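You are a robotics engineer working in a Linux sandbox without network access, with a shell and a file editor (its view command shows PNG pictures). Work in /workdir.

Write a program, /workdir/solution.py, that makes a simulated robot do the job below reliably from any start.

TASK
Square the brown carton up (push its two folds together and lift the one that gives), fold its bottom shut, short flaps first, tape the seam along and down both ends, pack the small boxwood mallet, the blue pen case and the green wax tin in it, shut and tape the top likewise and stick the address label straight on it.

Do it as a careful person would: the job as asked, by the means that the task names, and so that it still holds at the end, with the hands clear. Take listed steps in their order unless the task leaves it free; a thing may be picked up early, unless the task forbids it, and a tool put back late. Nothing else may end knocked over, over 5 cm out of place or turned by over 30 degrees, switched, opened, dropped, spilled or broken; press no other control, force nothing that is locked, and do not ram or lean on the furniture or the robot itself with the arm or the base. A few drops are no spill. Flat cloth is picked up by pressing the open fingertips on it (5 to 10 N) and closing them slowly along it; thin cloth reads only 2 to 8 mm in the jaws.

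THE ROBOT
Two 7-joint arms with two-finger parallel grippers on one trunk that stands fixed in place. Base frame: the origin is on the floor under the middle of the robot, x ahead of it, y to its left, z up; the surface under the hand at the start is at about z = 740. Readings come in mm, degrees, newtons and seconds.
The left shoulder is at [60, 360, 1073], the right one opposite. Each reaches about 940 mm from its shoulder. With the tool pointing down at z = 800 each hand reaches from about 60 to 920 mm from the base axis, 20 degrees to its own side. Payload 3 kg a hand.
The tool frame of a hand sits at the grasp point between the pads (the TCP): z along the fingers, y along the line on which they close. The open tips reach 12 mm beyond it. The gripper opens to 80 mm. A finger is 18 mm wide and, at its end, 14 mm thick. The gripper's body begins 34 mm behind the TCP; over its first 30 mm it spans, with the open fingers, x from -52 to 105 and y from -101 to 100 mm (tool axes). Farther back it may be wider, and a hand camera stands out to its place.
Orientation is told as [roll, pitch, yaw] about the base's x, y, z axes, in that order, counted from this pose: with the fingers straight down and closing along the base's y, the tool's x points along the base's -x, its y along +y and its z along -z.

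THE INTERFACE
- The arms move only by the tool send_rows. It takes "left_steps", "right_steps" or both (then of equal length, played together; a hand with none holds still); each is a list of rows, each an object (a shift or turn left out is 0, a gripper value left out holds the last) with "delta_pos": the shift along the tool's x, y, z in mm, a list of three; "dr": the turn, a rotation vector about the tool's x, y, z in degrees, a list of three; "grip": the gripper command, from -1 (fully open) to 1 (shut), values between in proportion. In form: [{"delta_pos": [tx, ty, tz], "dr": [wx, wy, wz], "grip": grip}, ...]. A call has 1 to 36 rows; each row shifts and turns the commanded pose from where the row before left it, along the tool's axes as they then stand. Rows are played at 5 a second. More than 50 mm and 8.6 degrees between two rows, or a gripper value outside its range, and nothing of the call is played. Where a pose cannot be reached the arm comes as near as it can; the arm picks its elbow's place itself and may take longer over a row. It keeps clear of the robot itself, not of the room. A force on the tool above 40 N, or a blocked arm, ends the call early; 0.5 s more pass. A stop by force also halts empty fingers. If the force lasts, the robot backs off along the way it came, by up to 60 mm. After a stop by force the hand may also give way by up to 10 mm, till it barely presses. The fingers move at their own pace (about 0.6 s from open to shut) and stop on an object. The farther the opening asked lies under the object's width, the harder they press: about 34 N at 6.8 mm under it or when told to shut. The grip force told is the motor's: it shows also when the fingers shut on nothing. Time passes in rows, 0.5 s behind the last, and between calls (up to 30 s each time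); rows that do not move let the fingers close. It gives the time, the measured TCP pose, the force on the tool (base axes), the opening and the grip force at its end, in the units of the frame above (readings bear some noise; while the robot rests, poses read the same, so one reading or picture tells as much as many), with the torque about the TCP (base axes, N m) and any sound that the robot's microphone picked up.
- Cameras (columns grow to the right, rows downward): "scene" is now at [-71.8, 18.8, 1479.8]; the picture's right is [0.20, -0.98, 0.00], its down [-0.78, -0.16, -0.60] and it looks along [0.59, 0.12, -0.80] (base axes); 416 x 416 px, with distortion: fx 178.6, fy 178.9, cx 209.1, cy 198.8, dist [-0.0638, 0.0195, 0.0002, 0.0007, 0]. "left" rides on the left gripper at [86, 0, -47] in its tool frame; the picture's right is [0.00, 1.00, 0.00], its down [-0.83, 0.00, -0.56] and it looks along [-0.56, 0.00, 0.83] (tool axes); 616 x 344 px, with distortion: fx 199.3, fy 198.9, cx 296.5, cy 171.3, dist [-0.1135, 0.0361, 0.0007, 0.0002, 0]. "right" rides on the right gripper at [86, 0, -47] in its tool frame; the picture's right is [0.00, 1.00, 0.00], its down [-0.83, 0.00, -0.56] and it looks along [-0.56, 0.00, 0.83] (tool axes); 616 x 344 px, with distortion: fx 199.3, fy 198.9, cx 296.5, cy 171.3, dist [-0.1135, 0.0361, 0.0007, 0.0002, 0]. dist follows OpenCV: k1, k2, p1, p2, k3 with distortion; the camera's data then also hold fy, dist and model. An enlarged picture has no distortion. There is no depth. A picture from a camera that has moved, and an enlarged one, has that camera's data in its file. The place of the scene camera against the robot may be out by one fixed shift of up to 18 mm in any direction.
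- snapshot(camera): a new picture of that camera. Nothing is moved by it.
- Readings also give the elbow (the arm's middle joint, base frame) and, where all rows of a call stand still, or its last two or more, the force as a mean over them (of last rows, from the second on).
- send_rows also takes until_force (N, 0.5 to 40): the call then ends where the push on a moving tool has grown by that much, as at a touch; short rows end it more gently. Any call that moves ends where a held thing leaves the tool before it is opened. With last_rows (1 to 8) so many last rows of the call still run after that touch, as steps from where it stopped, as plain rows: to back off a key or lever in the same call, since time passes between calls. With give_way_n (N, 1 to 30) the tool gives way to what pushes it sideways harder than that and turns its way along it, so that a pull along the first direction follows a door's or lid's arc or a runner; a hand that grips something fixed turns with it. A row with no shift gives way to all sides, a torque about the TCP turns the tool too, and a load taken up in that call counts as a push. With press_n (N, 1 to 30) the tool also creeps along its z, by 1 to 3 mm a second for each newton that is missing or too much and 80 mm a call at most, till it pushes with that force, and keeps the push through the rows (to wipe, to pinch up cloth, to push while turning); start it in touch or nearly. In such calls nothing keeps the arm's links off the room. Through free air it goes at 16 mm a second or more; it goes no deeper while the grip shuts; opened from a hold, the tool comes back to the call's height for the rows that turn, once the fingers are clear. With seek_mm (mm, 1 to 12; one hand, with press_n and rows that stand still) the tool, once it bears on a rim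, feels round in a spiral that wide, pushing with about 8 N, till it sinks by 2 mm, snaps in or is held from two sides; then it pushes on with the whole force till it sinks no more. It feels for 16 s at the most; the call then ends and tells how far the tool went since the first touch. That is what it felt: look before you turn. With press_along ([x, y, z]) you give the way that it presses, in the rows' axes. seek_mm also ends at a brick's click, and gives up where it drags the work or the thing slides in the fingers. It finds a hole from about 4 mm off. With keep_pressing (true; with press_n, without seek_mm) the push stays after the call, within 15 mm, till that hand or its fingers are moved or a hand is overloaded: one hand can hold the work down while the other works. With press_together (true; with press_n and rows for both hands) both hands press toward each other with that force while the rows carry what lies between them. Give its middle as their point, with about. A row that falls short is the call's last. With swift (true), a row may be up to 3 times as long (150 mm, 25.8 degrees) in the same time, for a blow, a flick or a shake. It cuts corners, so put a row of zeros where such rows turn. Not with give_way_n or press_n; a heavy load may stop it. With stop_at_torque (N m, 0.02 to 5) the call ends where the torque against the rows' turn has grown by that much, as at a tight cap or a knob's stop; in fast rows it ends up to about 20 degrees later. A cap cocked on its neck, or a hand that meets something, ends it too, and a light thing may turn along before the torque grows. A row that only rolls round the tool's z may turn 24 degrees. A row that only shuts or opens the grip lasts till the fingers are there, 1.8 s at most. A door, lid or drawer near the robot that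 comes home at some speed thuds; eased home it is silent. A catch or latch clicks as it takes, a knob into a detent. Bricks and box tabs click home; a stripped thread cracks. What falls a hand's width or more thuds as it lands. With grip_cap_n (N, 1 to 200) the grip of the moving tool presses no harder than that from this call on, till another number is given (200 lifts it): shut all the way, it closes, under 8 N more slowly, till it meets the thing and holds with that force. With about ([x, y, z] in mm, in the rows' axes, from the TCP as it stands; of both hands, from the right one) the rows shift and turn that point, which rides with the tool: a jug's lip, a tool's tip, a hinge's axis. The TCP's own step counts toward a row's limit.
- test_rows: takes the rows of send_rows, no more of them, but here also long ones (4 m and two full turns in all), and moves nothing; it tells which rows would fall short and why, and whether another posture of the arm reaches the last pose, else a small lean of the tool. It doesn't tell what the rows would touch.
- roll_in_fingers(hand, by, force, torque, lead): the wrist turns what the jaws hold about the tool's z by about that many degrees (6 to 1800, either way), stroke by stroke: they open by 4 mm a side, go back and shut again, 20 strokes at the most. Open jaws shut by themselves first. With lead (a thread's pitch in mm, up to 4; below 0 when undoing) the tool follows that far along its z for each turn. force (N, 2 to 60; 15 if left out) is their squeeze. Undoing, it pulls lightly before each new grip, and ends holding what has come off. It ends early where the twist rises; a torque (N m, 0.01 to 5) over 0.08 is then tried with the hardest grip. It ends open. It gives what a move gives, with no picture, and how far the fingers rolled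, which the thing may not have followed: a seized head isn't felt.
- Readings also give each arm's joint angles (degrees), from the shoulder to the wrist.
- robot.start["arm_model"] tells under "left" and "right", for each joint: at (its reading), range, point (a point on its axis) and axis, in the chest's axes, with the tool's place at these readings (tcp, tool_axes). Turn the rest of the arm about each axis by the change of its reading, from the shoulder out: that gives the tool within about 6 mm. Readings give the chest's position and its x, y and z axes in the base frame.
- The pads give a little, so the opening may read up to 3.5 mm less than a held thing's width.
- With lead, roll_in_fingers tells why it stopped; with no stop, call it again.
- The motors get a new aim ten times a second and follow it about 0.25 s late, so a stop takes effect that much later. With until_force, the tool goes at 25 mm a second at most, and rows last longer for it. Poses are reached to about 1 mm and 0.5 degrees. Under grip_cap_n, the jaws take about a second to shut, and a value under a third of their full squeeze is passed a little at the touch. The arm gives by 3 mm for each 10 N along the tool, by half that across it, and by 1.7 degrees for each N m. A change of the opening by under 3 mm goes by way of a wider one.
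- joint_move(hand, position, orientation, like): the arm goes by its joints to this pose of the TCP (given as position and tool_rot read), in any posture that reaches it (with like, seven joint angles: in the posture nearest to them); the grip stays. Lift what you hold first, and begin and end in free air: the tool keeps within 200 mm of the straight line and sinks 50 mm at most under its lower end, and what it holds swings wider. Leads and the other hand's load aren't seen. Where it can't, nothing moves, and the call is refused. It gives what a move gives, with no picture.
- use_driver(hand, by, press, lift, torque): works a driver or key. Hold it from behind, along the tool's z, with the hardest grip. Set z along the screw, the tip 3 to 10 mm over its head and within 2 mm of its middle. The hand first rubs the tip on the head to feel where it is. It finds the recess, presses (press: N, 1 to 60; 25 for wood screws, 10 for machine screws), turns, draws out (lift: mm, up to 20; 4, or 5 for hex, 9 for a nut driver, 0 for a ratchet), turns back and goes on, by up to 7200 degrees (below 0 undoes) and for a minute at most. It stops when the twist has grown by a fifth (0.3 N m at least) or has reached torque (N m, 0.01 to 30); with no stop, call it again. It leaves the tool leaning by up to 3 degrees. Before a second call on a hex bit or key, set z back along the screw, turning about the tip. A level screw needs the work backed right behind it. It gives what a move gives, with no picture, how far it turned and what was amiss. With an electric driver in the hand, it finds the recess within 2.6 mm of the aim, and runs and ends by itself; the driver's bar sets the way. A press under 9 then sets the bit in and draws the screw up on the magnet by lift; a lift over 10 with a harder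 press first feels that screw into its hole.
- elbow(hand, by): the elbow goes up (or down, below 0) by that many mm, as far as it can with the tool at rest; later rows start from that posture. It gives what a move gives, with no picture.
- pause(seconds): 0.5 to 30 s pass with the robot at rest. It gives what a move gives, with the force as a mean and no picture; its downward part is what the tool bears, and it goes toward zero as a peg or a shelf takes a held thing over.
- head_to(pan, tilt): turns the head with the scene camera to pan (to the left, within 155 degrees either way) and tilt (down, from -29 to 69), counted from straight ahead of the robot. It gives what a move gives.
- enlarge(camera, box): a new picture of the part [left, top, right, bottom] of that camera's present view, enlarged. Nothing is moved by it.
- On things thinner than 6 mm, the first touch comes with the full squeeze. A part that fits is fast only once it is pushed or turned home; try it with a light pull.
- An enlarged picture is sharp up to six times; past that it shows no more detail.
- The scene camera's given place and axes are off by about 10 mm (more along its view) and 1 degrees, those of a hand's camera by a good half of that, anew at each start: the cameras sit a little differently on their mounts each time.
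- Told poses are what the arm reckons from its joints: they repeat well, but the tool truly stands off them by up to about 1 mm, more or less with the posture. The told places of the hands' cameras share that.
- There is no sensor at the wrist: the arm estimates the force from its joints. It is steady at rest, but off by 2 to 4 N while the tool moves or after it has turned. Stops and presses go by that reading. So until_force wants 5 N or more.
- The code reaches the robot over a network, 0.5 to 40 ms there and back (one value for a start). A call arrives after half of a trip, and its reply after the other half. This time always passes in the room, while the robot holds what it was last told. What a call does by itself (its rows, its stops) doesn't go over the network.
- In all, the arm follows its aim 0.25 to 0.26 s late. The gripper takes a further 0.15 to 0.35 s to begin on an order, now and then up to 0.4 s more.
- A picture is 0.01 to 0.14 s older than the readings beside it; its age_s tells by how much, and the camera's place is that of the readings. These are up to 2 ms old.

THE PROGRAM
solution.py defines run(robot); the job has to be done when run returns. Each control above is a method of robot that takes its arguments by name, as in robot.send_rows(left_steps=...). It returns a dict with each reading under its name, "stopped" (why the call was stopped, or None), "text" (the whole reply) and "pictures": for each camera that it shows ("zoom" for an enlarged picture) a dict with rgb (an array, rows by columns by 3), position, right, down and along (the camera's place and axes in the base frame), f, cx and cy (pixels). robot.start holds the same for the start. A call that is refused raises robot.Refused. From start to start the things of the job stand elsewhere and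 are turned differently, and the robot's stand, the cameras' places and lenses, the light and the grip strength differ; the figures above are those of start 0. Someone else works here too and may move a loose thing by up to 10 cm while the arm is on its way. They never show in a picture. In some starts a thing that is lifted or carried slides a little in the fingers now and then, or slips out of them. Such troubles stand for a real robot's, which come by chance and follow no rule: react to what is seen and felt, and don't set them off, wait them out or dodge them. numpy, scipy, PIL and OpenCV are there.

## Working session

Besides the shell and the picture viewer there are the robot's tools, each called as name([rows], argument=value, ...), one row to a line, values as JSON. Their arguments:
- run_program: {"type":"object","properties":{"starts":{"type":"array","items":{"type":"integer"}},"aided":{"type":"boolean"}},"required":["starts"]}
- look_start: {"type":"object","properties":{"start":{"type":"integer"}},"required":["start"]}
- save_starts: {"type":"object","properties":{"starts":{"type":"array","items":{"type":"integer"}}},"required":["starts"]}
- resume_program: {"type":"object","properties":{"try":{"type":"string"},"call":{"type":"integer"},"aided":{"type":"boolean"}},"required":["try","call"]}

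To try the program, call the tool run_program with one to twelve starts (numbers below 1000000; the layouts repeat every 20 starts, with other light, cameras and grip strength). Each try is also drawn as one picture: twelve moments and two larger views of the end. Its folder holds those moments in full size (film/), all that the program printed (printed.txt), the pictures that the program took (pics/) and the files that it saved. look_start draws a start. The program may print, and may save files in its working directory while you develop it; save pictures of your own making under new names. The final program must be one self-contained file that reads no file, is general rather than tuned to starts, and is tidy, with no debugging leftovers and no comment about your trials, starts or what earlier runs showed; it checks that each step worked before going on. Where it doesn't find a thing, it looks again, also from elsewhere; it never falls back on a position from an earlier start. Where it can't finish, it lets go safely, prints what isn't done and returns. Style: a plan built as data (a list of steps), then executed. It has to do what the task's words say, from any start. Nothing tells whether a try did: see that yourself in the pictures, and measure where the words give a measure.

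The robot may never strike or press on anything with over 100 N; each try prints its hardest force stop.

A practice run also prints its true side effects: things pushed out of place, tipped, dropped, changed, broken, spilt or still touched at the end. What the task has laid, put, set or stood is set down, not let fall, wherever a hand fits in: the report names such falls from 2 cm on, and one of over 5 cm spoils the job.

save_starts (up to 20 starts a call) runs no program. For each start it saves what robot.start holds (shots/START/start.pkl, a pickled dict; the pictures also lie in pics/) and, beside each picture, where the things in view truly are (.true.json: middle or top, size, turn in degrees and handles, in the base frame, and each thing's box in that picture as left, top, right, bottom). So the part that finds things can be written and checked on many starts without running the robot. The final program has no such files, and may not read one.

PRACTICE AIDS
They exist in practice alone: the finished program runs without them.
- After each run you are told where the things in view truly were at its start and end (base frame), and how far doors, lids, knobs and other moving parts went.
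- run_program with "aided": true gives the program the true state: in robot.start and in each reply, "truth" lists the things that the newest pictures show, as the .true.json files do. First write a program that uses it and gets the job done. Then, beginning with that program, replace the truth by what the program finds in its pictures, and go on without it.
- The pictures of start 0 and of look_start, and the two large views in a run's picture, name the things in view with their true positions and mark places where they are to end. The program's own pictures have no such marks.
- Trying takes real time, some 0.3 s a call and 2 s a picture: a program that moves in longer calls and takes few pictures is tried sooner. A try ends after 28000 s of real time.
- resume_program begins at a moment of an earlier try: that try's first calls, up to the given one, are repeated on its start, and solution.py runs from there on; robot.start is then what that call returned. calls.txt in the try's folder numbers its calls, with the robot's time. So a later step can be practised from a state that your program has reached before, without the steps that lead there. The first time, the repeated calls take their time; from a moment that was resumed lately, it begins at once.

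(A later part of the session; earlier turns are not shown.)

```bash
cd /workdir && wc -l src/*.py dev/* 2>/dev/null; cat src/a_core.py
```

```text
    325 src/a_core.py
     65 src/b1_room.py
    320 src/b2_see.py
    274 src/c1_skills.py
    122 src/c2_square.py
    127 src/d_pack.py
     66 src/e_label.py
    128 src/f_room.py
    378 src/g_job.py
      0 dev/bak_1
      0 dev/bak_2
      0 dev/bak_3
     21 dev/bundle.py
    129 dev/dbg.py
      2 dev/dry
     85 dev/dry.py
      0 dev/dry_stubs.py
     10 dev/ed.py
     35 dev/fake.py
      8 dev/gunlog.py
     71 dev/kin.py
      2 dev/last
     13 dev/layouts.py
    118 dev/lib0.py
     14 dev/links.py
      9 dev/mk
     16 dev/montage.py
     17 dev/moves
     76 dev/old_square.txt
      2 dev/out
     21 dev/p1.py
     27 dev/plot.py
     33 dev/resume
     10 dev/sum
      0 dev/things.json
     44 dev/views.py
     34 dev/vis.py
      8 dev/why
   2610 total
"""Squares a flat carton up, tapes its bottom, packs it, tapes its top and labels it.

Lengths are in mm, angles in degrees, forces in N. Heights in a Place count from the table.
"""
from collections import namedtuple
from itertools import permutations, product

import cv2
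import numpy as np
from scipy import ndimage, optimize, signal
from scipy.spatial.transform import Rotation

# ---------------------------------------------------------------- geometry

X, Y, Z = np.eye(3)
TABLE = 740.0
HANDS = ("left", "right")
SIDE = {"left": 1, "right": -1}
ELBOW_ROOM = 385.0   # a wall runs along the robot's left side
REACH = 340, 780     # from a shoulder to its wrist
TWISTS, ROLLS = (0, 20, -20, 40, -40, 60, -60), (0, -130, 130)   # of the upper arm and of the forearm
FINGERS_DOWN = np.diag([-1.0, 1.0, -1.0])


class Failed(Exception):
    """A step did not work."""


def vec(*values):
    return np.array(values, float)


def unit(v):
    return np.asarray(v, float) / np.linalg.norm(v)


def sin(angle):
    return np.sin(np.radians(angle))


def cos(angle):
    return np.cos(np.radians(angle))


def heading(v):
    return np.degrees(np.arctan2(v[1], v[0]))


def wrap(angle, period=360):
    return (angle + period / 2) % period - period / 2


def rot(axis, angle):
    return Rotation.from_rotvec(unit(axis) * np.radians(angle)).as_matrix()


def turn_between(a, b):
    """The rotation vector that takes axes a to axes b, in a's own axes."""
    return Rotation.from_matrix(a.T @ b).as_rotvec(degrees=True)


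def tool_axes(camera_side, lean=0.0):
    """Fingers down, hand camera toward camera_side, the wrist leaning that way by lean."""
    upright = np.column_stack([camera_side, np.cross(camera_side, Z), -Z])
    return rot(np.cross(Z, camera_side), lean) @ upright


class Pose(namedtuple("Pose", "p R gap", defaults=(None,))):
    """Place and axes of a tool, with the opening of its fingers (None: as it is)."""

    def plus(self, shift):
        return self._replace(p=self.p + shift)

    def with_gap(self, gap):
        return self._replace(gap=gap)

    def toward(self, other, share):
        turn = Rotation.from_rotvec(share * turn_between(self.R, other.R), degrees=True)
        return Pose(self.p + share * (other.p - self.p), self.R @ turn.as_matrix(), other.gap)


class Place:
    """A level frame on the table. Calling it takes a Pose in it to the base frame."""

    def __init__(self, x, y, yaw=0.0):
        self.x, self.y, self.yaw = float(x), float(y), float(yaw)
        self.p, self.R = vec(x, y, TABLE), rot(Z, yaw)

    def __call__(self, pose):
        return Pose(self.at(pose.p), self.R @ pose.R, pose.gap)

    def at(self, points):
        return self.p + np.asarray(points, float) @ self.R.T

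    def moved(self, x=0.0, y=0.0, yaw=0.0):
        return Place(*self.at((x, y, 0))[:2], self.yaw + yaw)

    def inside(self, pose):
        return Pose((pose.p - self.p) @ self.R, self.R.T @ pose.R, pose.gap)

    def toward(self, other, share):
        return Place(*(self.p + share * (other.p - self.p))[:2], self.yaw + share * wrap(other.yaw - self.yaw))


# ---------------------------------------------------------------- the arms

class ArmModel:
    """Kinematics of one arm, used to ask for postures with the elbow up."""

    def __init__(self, model, chest, chest_axes):
        self.at, self.range = np.array(model["at"]), np.array(model["range"])
        self.points = chest + np.array(model["point"]) @ chest_axes
        self.axes = np.array(model["axis"]) @ chest_axes
        self.tcp = chest + np.array(model["tcp"]) @ chest_axes
        self.tool = (np.array(model["tool_axes"]) @ chest_axes).T

    def forward(self, joints):
        """The tool's pose, the Jacobian (metres and radians) and the elbow at these joint angles."""
        R, t, lines = np.eye(3), np.zeros(3), []
        for point, axis, angle in zip(self.points, self.axes, joints - self.at):
            lines.append((R @ point + t, R @ axis))
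            turn = rot(axis, angle)
            R, t = R @ turn, t + R @ (point - turn @ point)
        tcp = R @ self.tcp + t
        jacobian = np.array([np.r_[np.cross(a, tcp - p) / 1000, a] for p, a in lines]).T
        return Pose(tcp, R @ self.tool), jacobian, lines[3][0]

    def nearer(self, joints, goal, keep_twist=False):
        """One step of the joints toward goal, the least that will do, as the arm takes it."""
        now, jacobian, _ = self.forward(joints)
        if keep_twist:
            jacobian[:, 2] = 0
        error = np.r_[(goal.p - now.p) / 1000, np.radians(now.R @ turn_between(now.R, goal.R))]
        return joints + np.degrees(jacobian.T @ np.linalg.solve(jacobian @ jacobian.T + 1e-4 * np.eye(6), error))

    def posture(self, goal, twist=0, roll=0):
        """Joint angles for goal with that twist of the upper arm (0: elbow up) and about that roll of the forearm."""
        joints = vec(-heading(goal.p - self.points[0]) - twist, 10, twist, 130, roll, 55, -45)
        begin = self.forward(joints)[0]
        for share in np.minimum(np.arange(1, 17) / 12, 1):
            joints = self.nearer(joints, begin.toward(goal, share), keep_twist=True)
        middle = self.range.mean(axis=1)
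        return middle + wrap(joints - middle)

    def margins(self, joints, way):
        """How far the arm, led from joints through way, is at each pose from its limits, straight joints and the wall."""
        margins = []
        for pose in way:
            joints = self.nearer(self.nearer(joints, pose), pose)
            reached, _, elbow = self.forward(joints)
            limits = [*(joints - self.range[:, 0]), *(self.range[:, 1] - joints), abs(joints[5]), joints[3] - 35,
                      ELBOW_ROOM - elbow[1]]
            margins.append(min(limits) - np.linalg.norm(reached.p - pose.p))
        return np.array(margins)

    def best_posture(self, way, twists=TWISTS, rolls=(0,)):
        """The least margin and the joint angles of the best posture to begin way in; earlier twists are preferred."""
        rated = []
        for rank, twist in enumerate(twists):
            for roll in rolls:
                joints = self.posture(way[0], twist, roll)
                margins = self.margins(joints, way)
                if margins.min() > 12:
                    return margins.min(), joints
                rated.append((np.cumprod(margins > 0).sum(), margins.min() - rank, margins.min(), joints))
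        return max(rated, key=lambda entry: entry[:2])[2:]

    def wrist(self, pose):
        """The way from the shoulder to the wrist."""
        return pose.p - 207 * pose.R[:, 2] - self.points[1]

    def span(self, pose):
        return np.linalg.norm(self.wrist(pose)[:2])

    def within_reach(self, pose):
        """The pose, shifted from or to the shoulder if the elbow cannot fold or stretch that far."""
        x, y, z = self.wrist(pose)
        least, most = np.sqrt(np.maximum(np.square(REACH) - z ** 2, 0))
        return pose.plus((np.clip(np.hypot(x, y), least, most) - np.hypot(x, y)) * unit((x, y, 0)))


class Arms:
    """Moves the hands through poses of the base frame and keeps the last readings."""

    def __init__(self, robot):
        self.robot, self.now, self.heard, self.holding = robot, robot.start, [], set()
        self.aim = {hand: self.pose(hand) for hand in HANDS}
        chest = np.array(self.now["chest position"]), np.array(self.now["chest axes"])
        self.model = {hand: ArmModel(robot.start["arm_model"][hand], *chest) for hand in HANDS}

    def pose(self, hand):
        turn = Rotation.from_euler("xyz", self.now[hand + "_tool_rot"], degrees=True)
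        return Pose(vec(*self.now[hand + "_position"]), turn.as_matrix() @ FINGERS_DOWN)

    def force(self, hand):
        return vec(*self.now[hand + "_wrist_force"])

    def gap(self, hand):
        return self.now[hand + "_finger_gap"]

    def joints(self, hand):
        return vec(*self.now[hand + "_joint angles"])

    def call(self, name, **arguments):
        reply = getattr(self.robot, name)(**arguments)
        if "left_position" in reply:
            self.now = reply
        for line in reply["text"].splitlines():
            if line.startswith("heard:"):
                self.heard += [sound.strip() for sound in line[6:].split(",")]
        return reply

    def picture(self, camera):
        return self.call("snapshot", camera=camera)["pictures"][camera]

    def wait(self, seconds):
        self.call("pause", seconds=seconds)

    def try_move(self, left=None, right=None, step=40.0, turn=8.0, dwell=0, **options):
        """Takes each hand through its pose or list of poses. Returns why it stopped early, or None."""
        ways = {hand: [self.aim[hand]] + ([way] if isinstance(way, Pose) else list(way))
                for hand, way in zip(HANDS, (left, right)) if way is not None}
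        rows = []
        for i in range(1, len(next(iter(ways.values())))):
            legs = {hand: way[i - 1:i + 1] for hand, way in ways.items()}
            count = 1 + int(max(max(np.linalg.norm(b.p - a.p) / step, np.linalg.norm(turn_between(a.R, b.R)) / turn)
                                for a, b in legs.values()) - 1e-6)
            rows += [{hand: a.toward(b, k / count) for hand, (a, b) in legs.items()} for k in range(1, count + 1)]
        rows += rows[-1:] * dwell
        while rows:
            count = self._rows_with_elbow_in(rows[:36])
            if count < min(3, len(rows)):
                way = [self.aim["left"]] + [row["left"] for row in rows]
                self.swing("left", way[0], self.model["left"].best_posture(way, rolls=ROLLS)[1])
                count = self._rows_with_elbow_in(rows[:36])
            stopped = self._send(rows[:count], options) if count else "the left elbow has no room"
            if stopped:
                return stopped
            rows = rows[count:]
        return None

    def _rows_with_elbow_in(self, rows):
        """How many rows can be played before the left elbow swings out toward the wall."""
        model, joints = self.model["left"], self.joints("left")
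        limit = max(ELBOW_ROOM, model.forward(joints)[2][1] + 1.5)
        for count, row in enumerate(rows if "left" in rows[0] else ()):
            joints = model.nearer(model.nearer(joints, row["left"]), row["left"])
            if model.forward(joints)[2][1] > limit:
                return count
        return len(rows)

    def _send(self, rows, options):
        steps = {hand: [] for hand in rows[0]}
        for row in rows:
            for hand, pose in row.items():
                last, self.aim[hand] = self.aim[hand], pose.with_gap(None)
                steps[hand].append({"delta_pos": (last.R.T @ (pose.p - last.p)).tolist(),
                                    "dr": turn_between(last.R, pose.R).tolist()})
                if pose.gap is not None:
                    steps[hand][-1]["grip"] = float(np.clip(1 - pose.gap / 40, -1, 1))
                if pose.gap:
                    self.holding.discard(hand)
        stopped = self.call("send_rows", **{hand + "_steps": s for hand, s in steps.items()}, **options)["stopped"]
        self.holding -= {hand for hand in HANDS if f"({hand} hand): the held thing left" in (stopped or "")}
        for hand in HANDS:
            miss = np.linalg.norm(self.pose(hand).p - self.aim[hand].p)
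            short = hand in steps and miss > 8 + 0.5 * np.linalg.norm(self.force(hand))
            if stopped or short:
                self.aim[hand] = self.pose(hand)
            if short and not stopped:
                return f"the {hand} hand fell {miss:.0f} mm short"
        return stopped

    def move(self, left=None, right=None, **options):
        stopped = self.try_move(left, right, **options)
        if stopped:
            raise Failed(stopped)

    def go(self, hand, way, **options):
        self.move(**{hand: way}, **options)

    def shift(self, hand, by, **options):
        self.go(hand, self.aim[hand].plus(by), **options)

    def grip(self, hand, gap):
        self.go(hand, self.aim[hand].with_gap(gap))

    def grasp(self, hand, *widths):
        self.grip(hand, 0)
        self.holding.add(hand)
        self.check_hold(hand, *widths)

    def check_hold(self, hand, *widths):
        if all(abs(self.gap(hand) - width) > 6 for width in widths):
            self.holding.discard(hand)
            raise Failed(f"the {hand} fingers hold {self.gap(hand):.0f} mm instead of {widths[0]:.0f}")

    def swing(self, hand, goal, like=None):
        """Goes to goal by the joints, through free air. Returns whether the arm could."""
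        angles = Rotation.from_matrix(goal.R @ FINGERS_DOWN).as_euler("xyz", degrees=True)
        like = self.model[hand].best_posture([goal])[1] if like is None else like
        try:
            stopped = self.call("joint_move", hand=hand, position=goal.p.tolist(), orientation=angles.tolist(),
                                like=like.tolist())["stopped"]
        except self.robot.Refused:
            return False
        self.aim[hand] = self.pose(hand)
        if stopped:
            raise Failed(stopped)
        return True

    def turn_wrist(self, hand, goal):
        """Turns the last joint to where goal needs it; its stop rules out some of the short ways round."""
        model, joints = self.model[hand], self.joints(hand)
        turned = np.r_[joints[:6], np.clip(model.best_posture([goal])[1][6], *(model.range[6] + (10, -10)))]
        if abs(turned[6] - joints[6]) > 45:
            self.swing(hand, Pose(self.aim[hand].p, model.forward(turned)[0].R), turned)

    def set_elbow(self, hand, way=(), twists=TWISTS):
        """Changes the arm's posture, if another one is clearly better for going on through way."""
        model, way = self.model[hand], [self.aim[hand], *way]
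        margin, joints = model.best_posture(way, twists)
        if (abs(self.joints(hand)[2] - joints[2]) > (25 if twists is TWISTS else 8)
                or model.margins(self.joints(hand), way).min() < min(margin, 12) - 4):
            self.swing(hand, way[0], joints)
```

```bash
cd /workdir && cat src/g_job.py
```

```text
# ---------------------------------------------------------------- the job

def carton_look(rim, long_angle, short_angle):
    """The standing carton with its upper flaps folded inward by those angles."""
    def flap(out, half, across, height, angle):
        return np.array([half * out + height * Z + way * np.cross(Z, out) + reach * (Z * cos(angle) - out * sin(angle))
                         for way in (-across, across) for reach in (0, FLAP)])

    parts = [cuboid((-124, 124), (-89, 89), (0, rim + 1.5))]
    for side in (1, -1):
        parts += [flap(side * Y, 88, 120, rim, long_angle), flap(side * X, 123, 85, rim - SHORT_DROP, short_angle)]
    return Look("taped card", 180, (0, 0, rim), parts)


def tube_look(angle):
    return Look("taped card", 180, tube_corners(angle).mean(axis=0), [tube_corners(angle)])


# How far the long and the short flaps on top stand folded inward.
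OPEN, SPREAD, SHORTS_IN, FOLDED, TAPED = STATES = (0, 0), (-50, 0), (-50, 66), (45, 87), (90, 90)


def share_of(fit):
    return fit[1]


class Table:
    """What is known of the things on the table, and how they are looked for."""

    def __init__(self, arms):
        self.arms, self.wary = arms, True
        park(arms)
        self.eye = Eye(arms)
        self.eyes = {"scene": self.eye, **{hand: HandEye(arms, hand) for hand in HANDS}}
        calibrate(arms, self.eye)
        park(arms)
        self.view = self.eye.overview()
        self.things = {**survey(self.view, LOOKS, {}), "table": table_corner(self.view)}
        self.box = self.state = None

    def sighting(self, place, look, camera="scene"):
        return Sighting(place, look, self.wary and self.eyes[camera])

    def locate(self, name, camera="scene"):
        place, share = self.eye.follow(LOOKS[name], self.things[name]) if name in self.things else (None, 0)
        if share < 0.6:
            place = self.search(name)
        seen(self.arms, name, place, share, self.things.get(name, place))  # DEV
        self.things[name] = place
        return self.sighting(place, LOOKS[name], camera)

    def search(self, name):
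        for view in self.views():
            for place in survey(view, [name], without(self.things, name)).values():
                closer, share = self.eye.follow(LOOKS[name], place)
                return closer if share > 0.6 and np.linalg.norm(closer.p - place.p) < 30 else place
        raise Failed(f"the {name} is nowhere to be seen")

    def views(self):
        park(self.arms)
        yield self.eye.overview()
        for x, y in ((480, 300), (680, 250)):
            hover(self.arms, 350, **{hand: Pose(vec(x, SIDE[hand] * y, TABLE + 350), tool_axes(-X, 10), 80) for hand in HANDS})
            views = [self.eyes[hand].look() for hand in HANDS]
            park(self.arms)
            yield from views

    def moved_things(self):
        """Looks over the table and returns the names of the things that show elsewhere than before."""
        view, moved = self.eye.overview(), []
        for name, old in without(self.things, "table", "leaflet", "flat carton").items():
            place, share = view.fit(LOOKS[name], old)
            if share < 0.6:
                place = survey(view, [name], without(self.things, name)).get(name, old)
            if np.linalg.norm(place.p - old.p) > 12:
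                place, share = self.eye.follow(LOOKS[name], place)
                log('  review', name, place, diff(place, old), '%.2f' % share)  # DEV
                if share > 0.7 and np.linalg.norm(place.p - old.p) > 12:
                    self.things[name] = place
                    moved.append(name)
        return moved

    def fit_carton(self, looks, guess):
        """Fits each of the looks, a dict, near guess; looks farther round if none fits there."""
        def near(place):
            self.view = self.eye.look(place.at(np.vstack([part for look in looks.values() for part in look.parts])), 50)
            return {key: self.view.find(look, place) for key, look in looks.items()}

        fits = near(guess)
        place, share = max(fits.values(), key=share_of)
        if share < 0.6 or apart(place, guess) > 35:
            view = self.eye.look(guess.at(STANDING + 150 * Z), 220)
            fits = near(max((view.find(look, guess.moved(yaw=yaw)) for look in looks.values() for yaw in range(-40, 41, 20)),
                            key=share_of)[0])
        return fits

    def find_tube(self, guess):
        """The lying carton, the angle of its short walls and the share of its outline that is seen."""
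        fits = self.fit_carton({angle: tube_look(angle) for angle in (15, 40, 65, 90)}, guess)
        (x, y, yaw, angle), share = max((self.view.fit_outline("taped card", lambda v: [Place(*v[:3]).at(tube_corners(v[3]))],
                                                               (place.x, place.y, place.yaw, angle))
                                         for angle, (place, _) in fits.items()), key=share_of)
        log('  tube', Place(x, y, yaw), round(angle), round(share, 2))  # DEV
        return self.sighting(Place(x, y, yaw), tube_look(angle)), angle, share

    def find_box(self, rim, *states):
        """Finds the standing carton; its upper flaps have to be in one of the states."""
        fits = self.fit_carton({state: carton_look(rim, *state) for state in STATES}, self.box)
        self.state = max(states, key=lambda state: share_of(fits[state]))
        box, share = fits[self.state]
        log('  states', *['%.2f' % f[1] for f in fits.values()], self.state, '%.2f' % (share - max(f[1] for f in fits.values())))  # DEV
        seen(self.arms, 'box', box, share, self.box)  # DEV
        if share < max(0.45, self.wary * max(map(share_of, fits.values())) - 0.12):
            raise Failed("the carton does not look as it should")
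        self.box = self.sighting(box, carton_look(rim, *self.state))
        return self.box

    def shows_tape(self, rim):
        """Whether the last view of the carton shows tape all along the seam and down the near end."""
        strips = [lattice((x, x + 50), (-6, 6), (rim + 2,) * 2, 4) for x in (-115, -55, 5, 65)]
        strips.append(lattice((-124, -124), (-6, 6), (rim - 30, rim - 8), 4))
        tints = [[np.median(sample(self.view.hue[..., 0] - self.view.hue[..., 1], self.view.pixels(self.box.at(strip + y * Y))))
                  for y in (0, -55, 55)] for strip in strips]
        log('  tape', np.round([[seam, seam - np.mean(beside)] for seam, *beside in tints], 2).T.tolist())  # DEV
        return all(seam - np.mean(beside) > 0.2 for seam, *beside in tints)

    def shows_inside(self, name):
        """Whether the left hand's camera sees the item in the open carton."""
        areas = []
        for x in (-40, 40):
            hover(self.arms, 260, left=self.box(Pose(vec(x, -20, 260), tool_axes(Y, -20), 80)))
            view = self.eyes["left"].look()
            points = self.box.at(lattice((-110, 110), (-75, 75), (40, 40), 4))
            areas.append(220 * 150 * sample(view.mask(LOOKS[name].colour), view.pixels(points)).mean())
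        park(self.arms, ["left"])
        log('  inside', name, I(areas))  # DEV
        return max(areas) > 400


class Job:
    """The steps of the work. Each begins by looking, so that it can be tried again after trouble."""

    def __init__(self, robot):
        self.arms = Arms(robot)
        self.table = self.spots = self.gun_home = self.last_hold = None

    def look_around(self):
        self.table = Table(self.arms)
        for name in LOOKS:
            self.table.locate(name)
        self.gun_home = self.table.things["gun"]

    def make_room(self):
        self.spots = choose_spots(self.arms, self.table.things)
        log('  spots', *self.spots[:3])  # DEV
        self.make_ready(ITEMS)

    def make_ready(self, names):
        """Shifts the named items till each is out of the carton's way and can be taken."""
        for _ in range(2 * len(names)):
            places = {name: self.table.locate(name, "left") for name in names}
            shift = first_shift(self.arms, names, self.table.things, self.spots)
            if not shift:
                break
            name, skill, self.last_hold, goal = shift
            log('  shift', name, skill.__name__, places[name], goal)  # DEV
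            skill(self.arms, name, places[name], self.last_hold, goal)
            self.table.things[name] = goal
            park(self.arms, ["left"])

    def keep_room(self):
        """Clears away what has come into the carton's way."""
        for name in self.table.moved_things():
            in_the_way = clearance(self.spots.needed, {name: self.table.things[name]}) < 8
            if name in ITEMS and in_the_way:
                self.make_ready([name])
            elif name == "gun" and (in_the_way or apart(self.table.things[name], self.gun_home) > 110):
                self.return_gun()

    def return_gun(self):
        gun = self.table.locate("gun", "right")
        take_gun(self.arms, gun, gun(GUN_GRIP))
        self.arms.go("right", [place(GUN_GRIP).plus(40 * Z) for place in (gun, self.gun_home)], step=20)
        set_gun_down(self.arms, self.gun_home(GUN_GRIP))
        self.table.things["gun"] = self.gun_home
        park(self.arms)

    def slide_carton(self):
        """Brings the flat carton to where there is room to open it."""
        for _ in range(3):
            flat = self.table.locate("flat carton")
            if apart(flat, self.spots.flat) < 10:
                return flat
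            slide_flat(self.arms, flat, best_way(FLAT, flat, self.spots.flat, without(self.table.things, "flat carton")))
            self.table.things["flat carton"] = self.spots.flat
            park(self.arms)
        return self.table.locate("flat carton")

    def square_up(self):
        lying = self.spots.lying
        tube, angle, *_ = (self.slide_carton(), FLAT_ANGLE) if "flat carton" in self.table.things else self.table.find_tube(lying)
        if angle < SQUARE_ENOUGH:
            angle = open_flat(self.arms, tube, angle, lying)
            self.table.things.pop("flat carton", None)
            overbend(self.arms, lying, angle)
            park(self.arms)
            if self.table.find_tube(lying)[1] < SQUARE_ENOUGH:
                raise Failed("the carton does not stay square")

    def stand_carton_up(self):
        table, work = self.table, self.spots.work
        lying, angle, share = table.find_tube(self.spots.lying)
        if table.box is None or share > share_of(table.fit_carton({OPEN: carton_look(RIM_UPSIDE_DOWN, *OPEN)}, work)[OPEN]):
            table.box = work
            stand_up(self.arms, lying, angle, best_way(STANDING, stood_up(lying), work, table.things))
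            park(self.arms)
        table.find_box(RIM_UPSIDE_DOWN, OPEN)
        self.spots = self.spots._replace(needed=self.spots.packing)

    def box_at_work(self, rim, *states):
        """Finds the standing carton, and brings it back if it has been moved."""
        table, work = self.table, self.spots.work
        if apart(table.find_box(rim, *states), work) > 25 and table.wary:
            move_box(self.arms, table.box, rim, table.state in (SPREAD, SHORTS_IN), best_way(STANDING, table.box, work, table.things))
            table.box = work
            park(self.arms)
            table.find_box(rim, *states)
        return table.box

    def spread(self, rim):
        spread_long_flaps(self.arms, self.table.find_box(rim, OPEN, SPREAD), rim)
        park(self.arms)
        self.table.find_box(rim, SPREAD)

    def fold_shorts(self, rim):
        fold_short_flaps(self.arms, self.box_at_work(rim, SPREAD, SHORTS_IN), rim)
        park(self.arms)
        self.table.find_box(rim, SHORTS_IN)

    def fold_longs(self, rim):
        box = self.box_at_work(rim, SHORTS_IN, FOLDED)
        if self.table.state != FOLDED:
            fold_long_flaps(self.arms, box, rim)
            park(self.arms)
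            self.table.find_box(rim, FOLDED)

    def tape(self, rim):
        table, box = self.table, self.box_at_work(rim, FOLDED, TAPED)
        if not table.shows_tape(rim):
            tape_seam(self.arms, box, rim, table.locate("gun", "right"), self.gun_home, table.wary and table.eyes["right"])
            table.things["gun"] = self.gun_home
            park(self.arms)
            table.find_box(rim, TAPED)
            if not table.shows_tape(rim):
                raise Failed("the tape does not run along the whole seam and down the end")

    def turn_upright(self):
        box = self.box_at_work(RIM_UPSIDE_DOWN, TAPED)
        if self.table.shows_tape(RIM_UPSIDE_DOWN):
            turn_over(self.arms, box, self.spots.work)
            self.table.box = self.spots.work
            park(self.arms)
        self.table.find_box(RIM_UPRIGHT, OPEN)
        if self.table.shows_tape(RIM_UPSIDE_DOWN):
            raise Failed("the carton is still upside down")

    def bring_to_box(self, state, action):
        """Does action(box) with what the left hand holds; after trouble, draws back and looks again."""
        aside = self.arms.aim["left"].p
        try:
            action(self.table.box)
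        except Failed as trouble:
            if "left" not in self.arms.holding:
                raise
            print(f"Looking again, as {trouble}")
            now = self.arms.aim["left"]
            self.arms.go("left", [Pose(vec(x, y, TABLE + 260), now.R) for x, y, _ in (now.p, aside)], step=25)
            action(self.table.find_box(RIM_UPRIGHT, state))
        park(self.arms, ["left"])

    def pack(self, name):
        def hold_with(room):
            return best_hold(self.arms, name, {**table.things, "open carton": box}, room)

        table, box = self.table, self.box_at_work(RIM_UPRIGHT, SPREAD)
        if name not in table.things and table.shows_inside(name):
            print(f"The {name} slipped out of the fingers into the carton.")
            return
        place = table.locate(name, "left")
        if not hold_with(2):
            self.make_ready([name])
            place = table.locate(name, "left")
        self.last_hold = hold_with(-5)
        if not self.last_hold:
            raise Failed(f"there is no room to take the {name}")
        take(self.arms, name, place, self.last_hold, place)
        del table.things[name]
        self.arms.go("left", way_in(self.arms, self.last_hold.with_gap(0))[::-1], step=25)
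        self.bring_to_box(SPREAD, lambda box: lay_in(self.arms, name, box))
        table.shows_inside(name)  # DEV

    def label(self):
        box = self.box_at_work(RIM_UPRIGHT, TAPED)
        if not self.label_place():
            self.last_hold = None
            grasp = take_label(self.arms, self.table.locate("feeder", "left"), box)
            self.bring_to_box(TAPED, lambda box: lay_label(self.arms, box, grasp))
        press_label(self.arms, self.table.box)
        park(self.arms)
        self.table.find_box(RIM_UPRIGHT, TAPED)
        place = self.label_place()
        if not place or abs(wrap(place.yaw - self.table.box.yaw, 180)) > 6:
            raise Failed("the label does not lie straight on the carton")

    def label_place(self):
        """Where the last view of the carton shows the label on it, or None."""
        wanted = self.table.box.moved(LABEL_END - LABEL_LENGTH / 2, LABEL_SIDE)
        place, share = self.table.view.fit(STUCK_LABEL, wanted)
        log('  label', diff(place, wanted), '%.2f' % share)  # DEV
        return place if share > 0.55 else None

    def let_go(self):
        """After trouble: puts back what the left hand holds, opens both hands and takes them away."""
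        arms = self.arms
        with suppress(Failed):
            if "left" in arms.holding and self.last_hold:
                put_back(arms, self.last_hold)
        with suppress(Failed):
            arms.try_move(*(arms.aim[hand].with_gap(min(80, arms.gap(hand) + 20)) for hand in HANDS), dwell=3)
            arms.try_move(*(pose.plus(25 * Z - 25 * pose.R[:, 2]) for pose in arms.aim.values()), step=8)
            park(arms)


PLAN = [
    ("find the things", Job.look_around),
    ("make room", Job.make_room),
    ("square the carton up", Job.square_up),
    ("stand the carton on its top", Job.stand_carton_up),
    ("spread the long bottom flaps", Job.spread, RIM_UPSIDE_DOWN),
    ("fold the short bottom flaps", Job.fold_shorts, RIM_UPSIDE_DOWN),
    ("fold the long bottom flaps", Job.fold_longs, RIM_UPSIDE_DOWN),
    ("tape the bottom", Job.tape, RIM_UPSIDE_DOWN),
    ("turn the carton upright", Job.turn_upright),
    ("spread the long top flaps", Job.spread, RIM_UPRIGHT),
    *((f"pack the {name}", Job.pack, name) for name in ITEMS),
    ("fold the short top flaps", Job.fold_shorts, RIM_UPRIGHT),
    ("fold the long top flaps", Job.fold_longs, RIM_UPRIGHT),
    ("tape the top", Job.tape, RIM_UPRIGHT),
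    ("stick the label on", Job.label),
]


def attempt(job, title, step, arguments):
    """Tries a step up to four times; the last time, doubts from the pictures do not stop it."""
    for tries_left in (3, 2, 1, 0):
        try:
            if job.spots:
                job.table.wary = tries_left > 0
            if job.spots and job.table.wary:
                job.keep_room()
            step(job, *arguments)
            return True
        except (Failed, job.arms.robot.Refused) as trouble:
            failed(job, title, trouble)  # DEV
            print(f"Trouble in '{title}': {trouble}")
            job.let_go()
    return False


def run(robot):
    job = Job(robot)
    for number, (title, step, *arguments) in enumerate(PLAN):
        log('==', title)  # DEV
        if not attempt(job, title, step, arguments):
            print("Not done: " + "; ".join(title for title, *_ in PLAN[number:]))
            return
```

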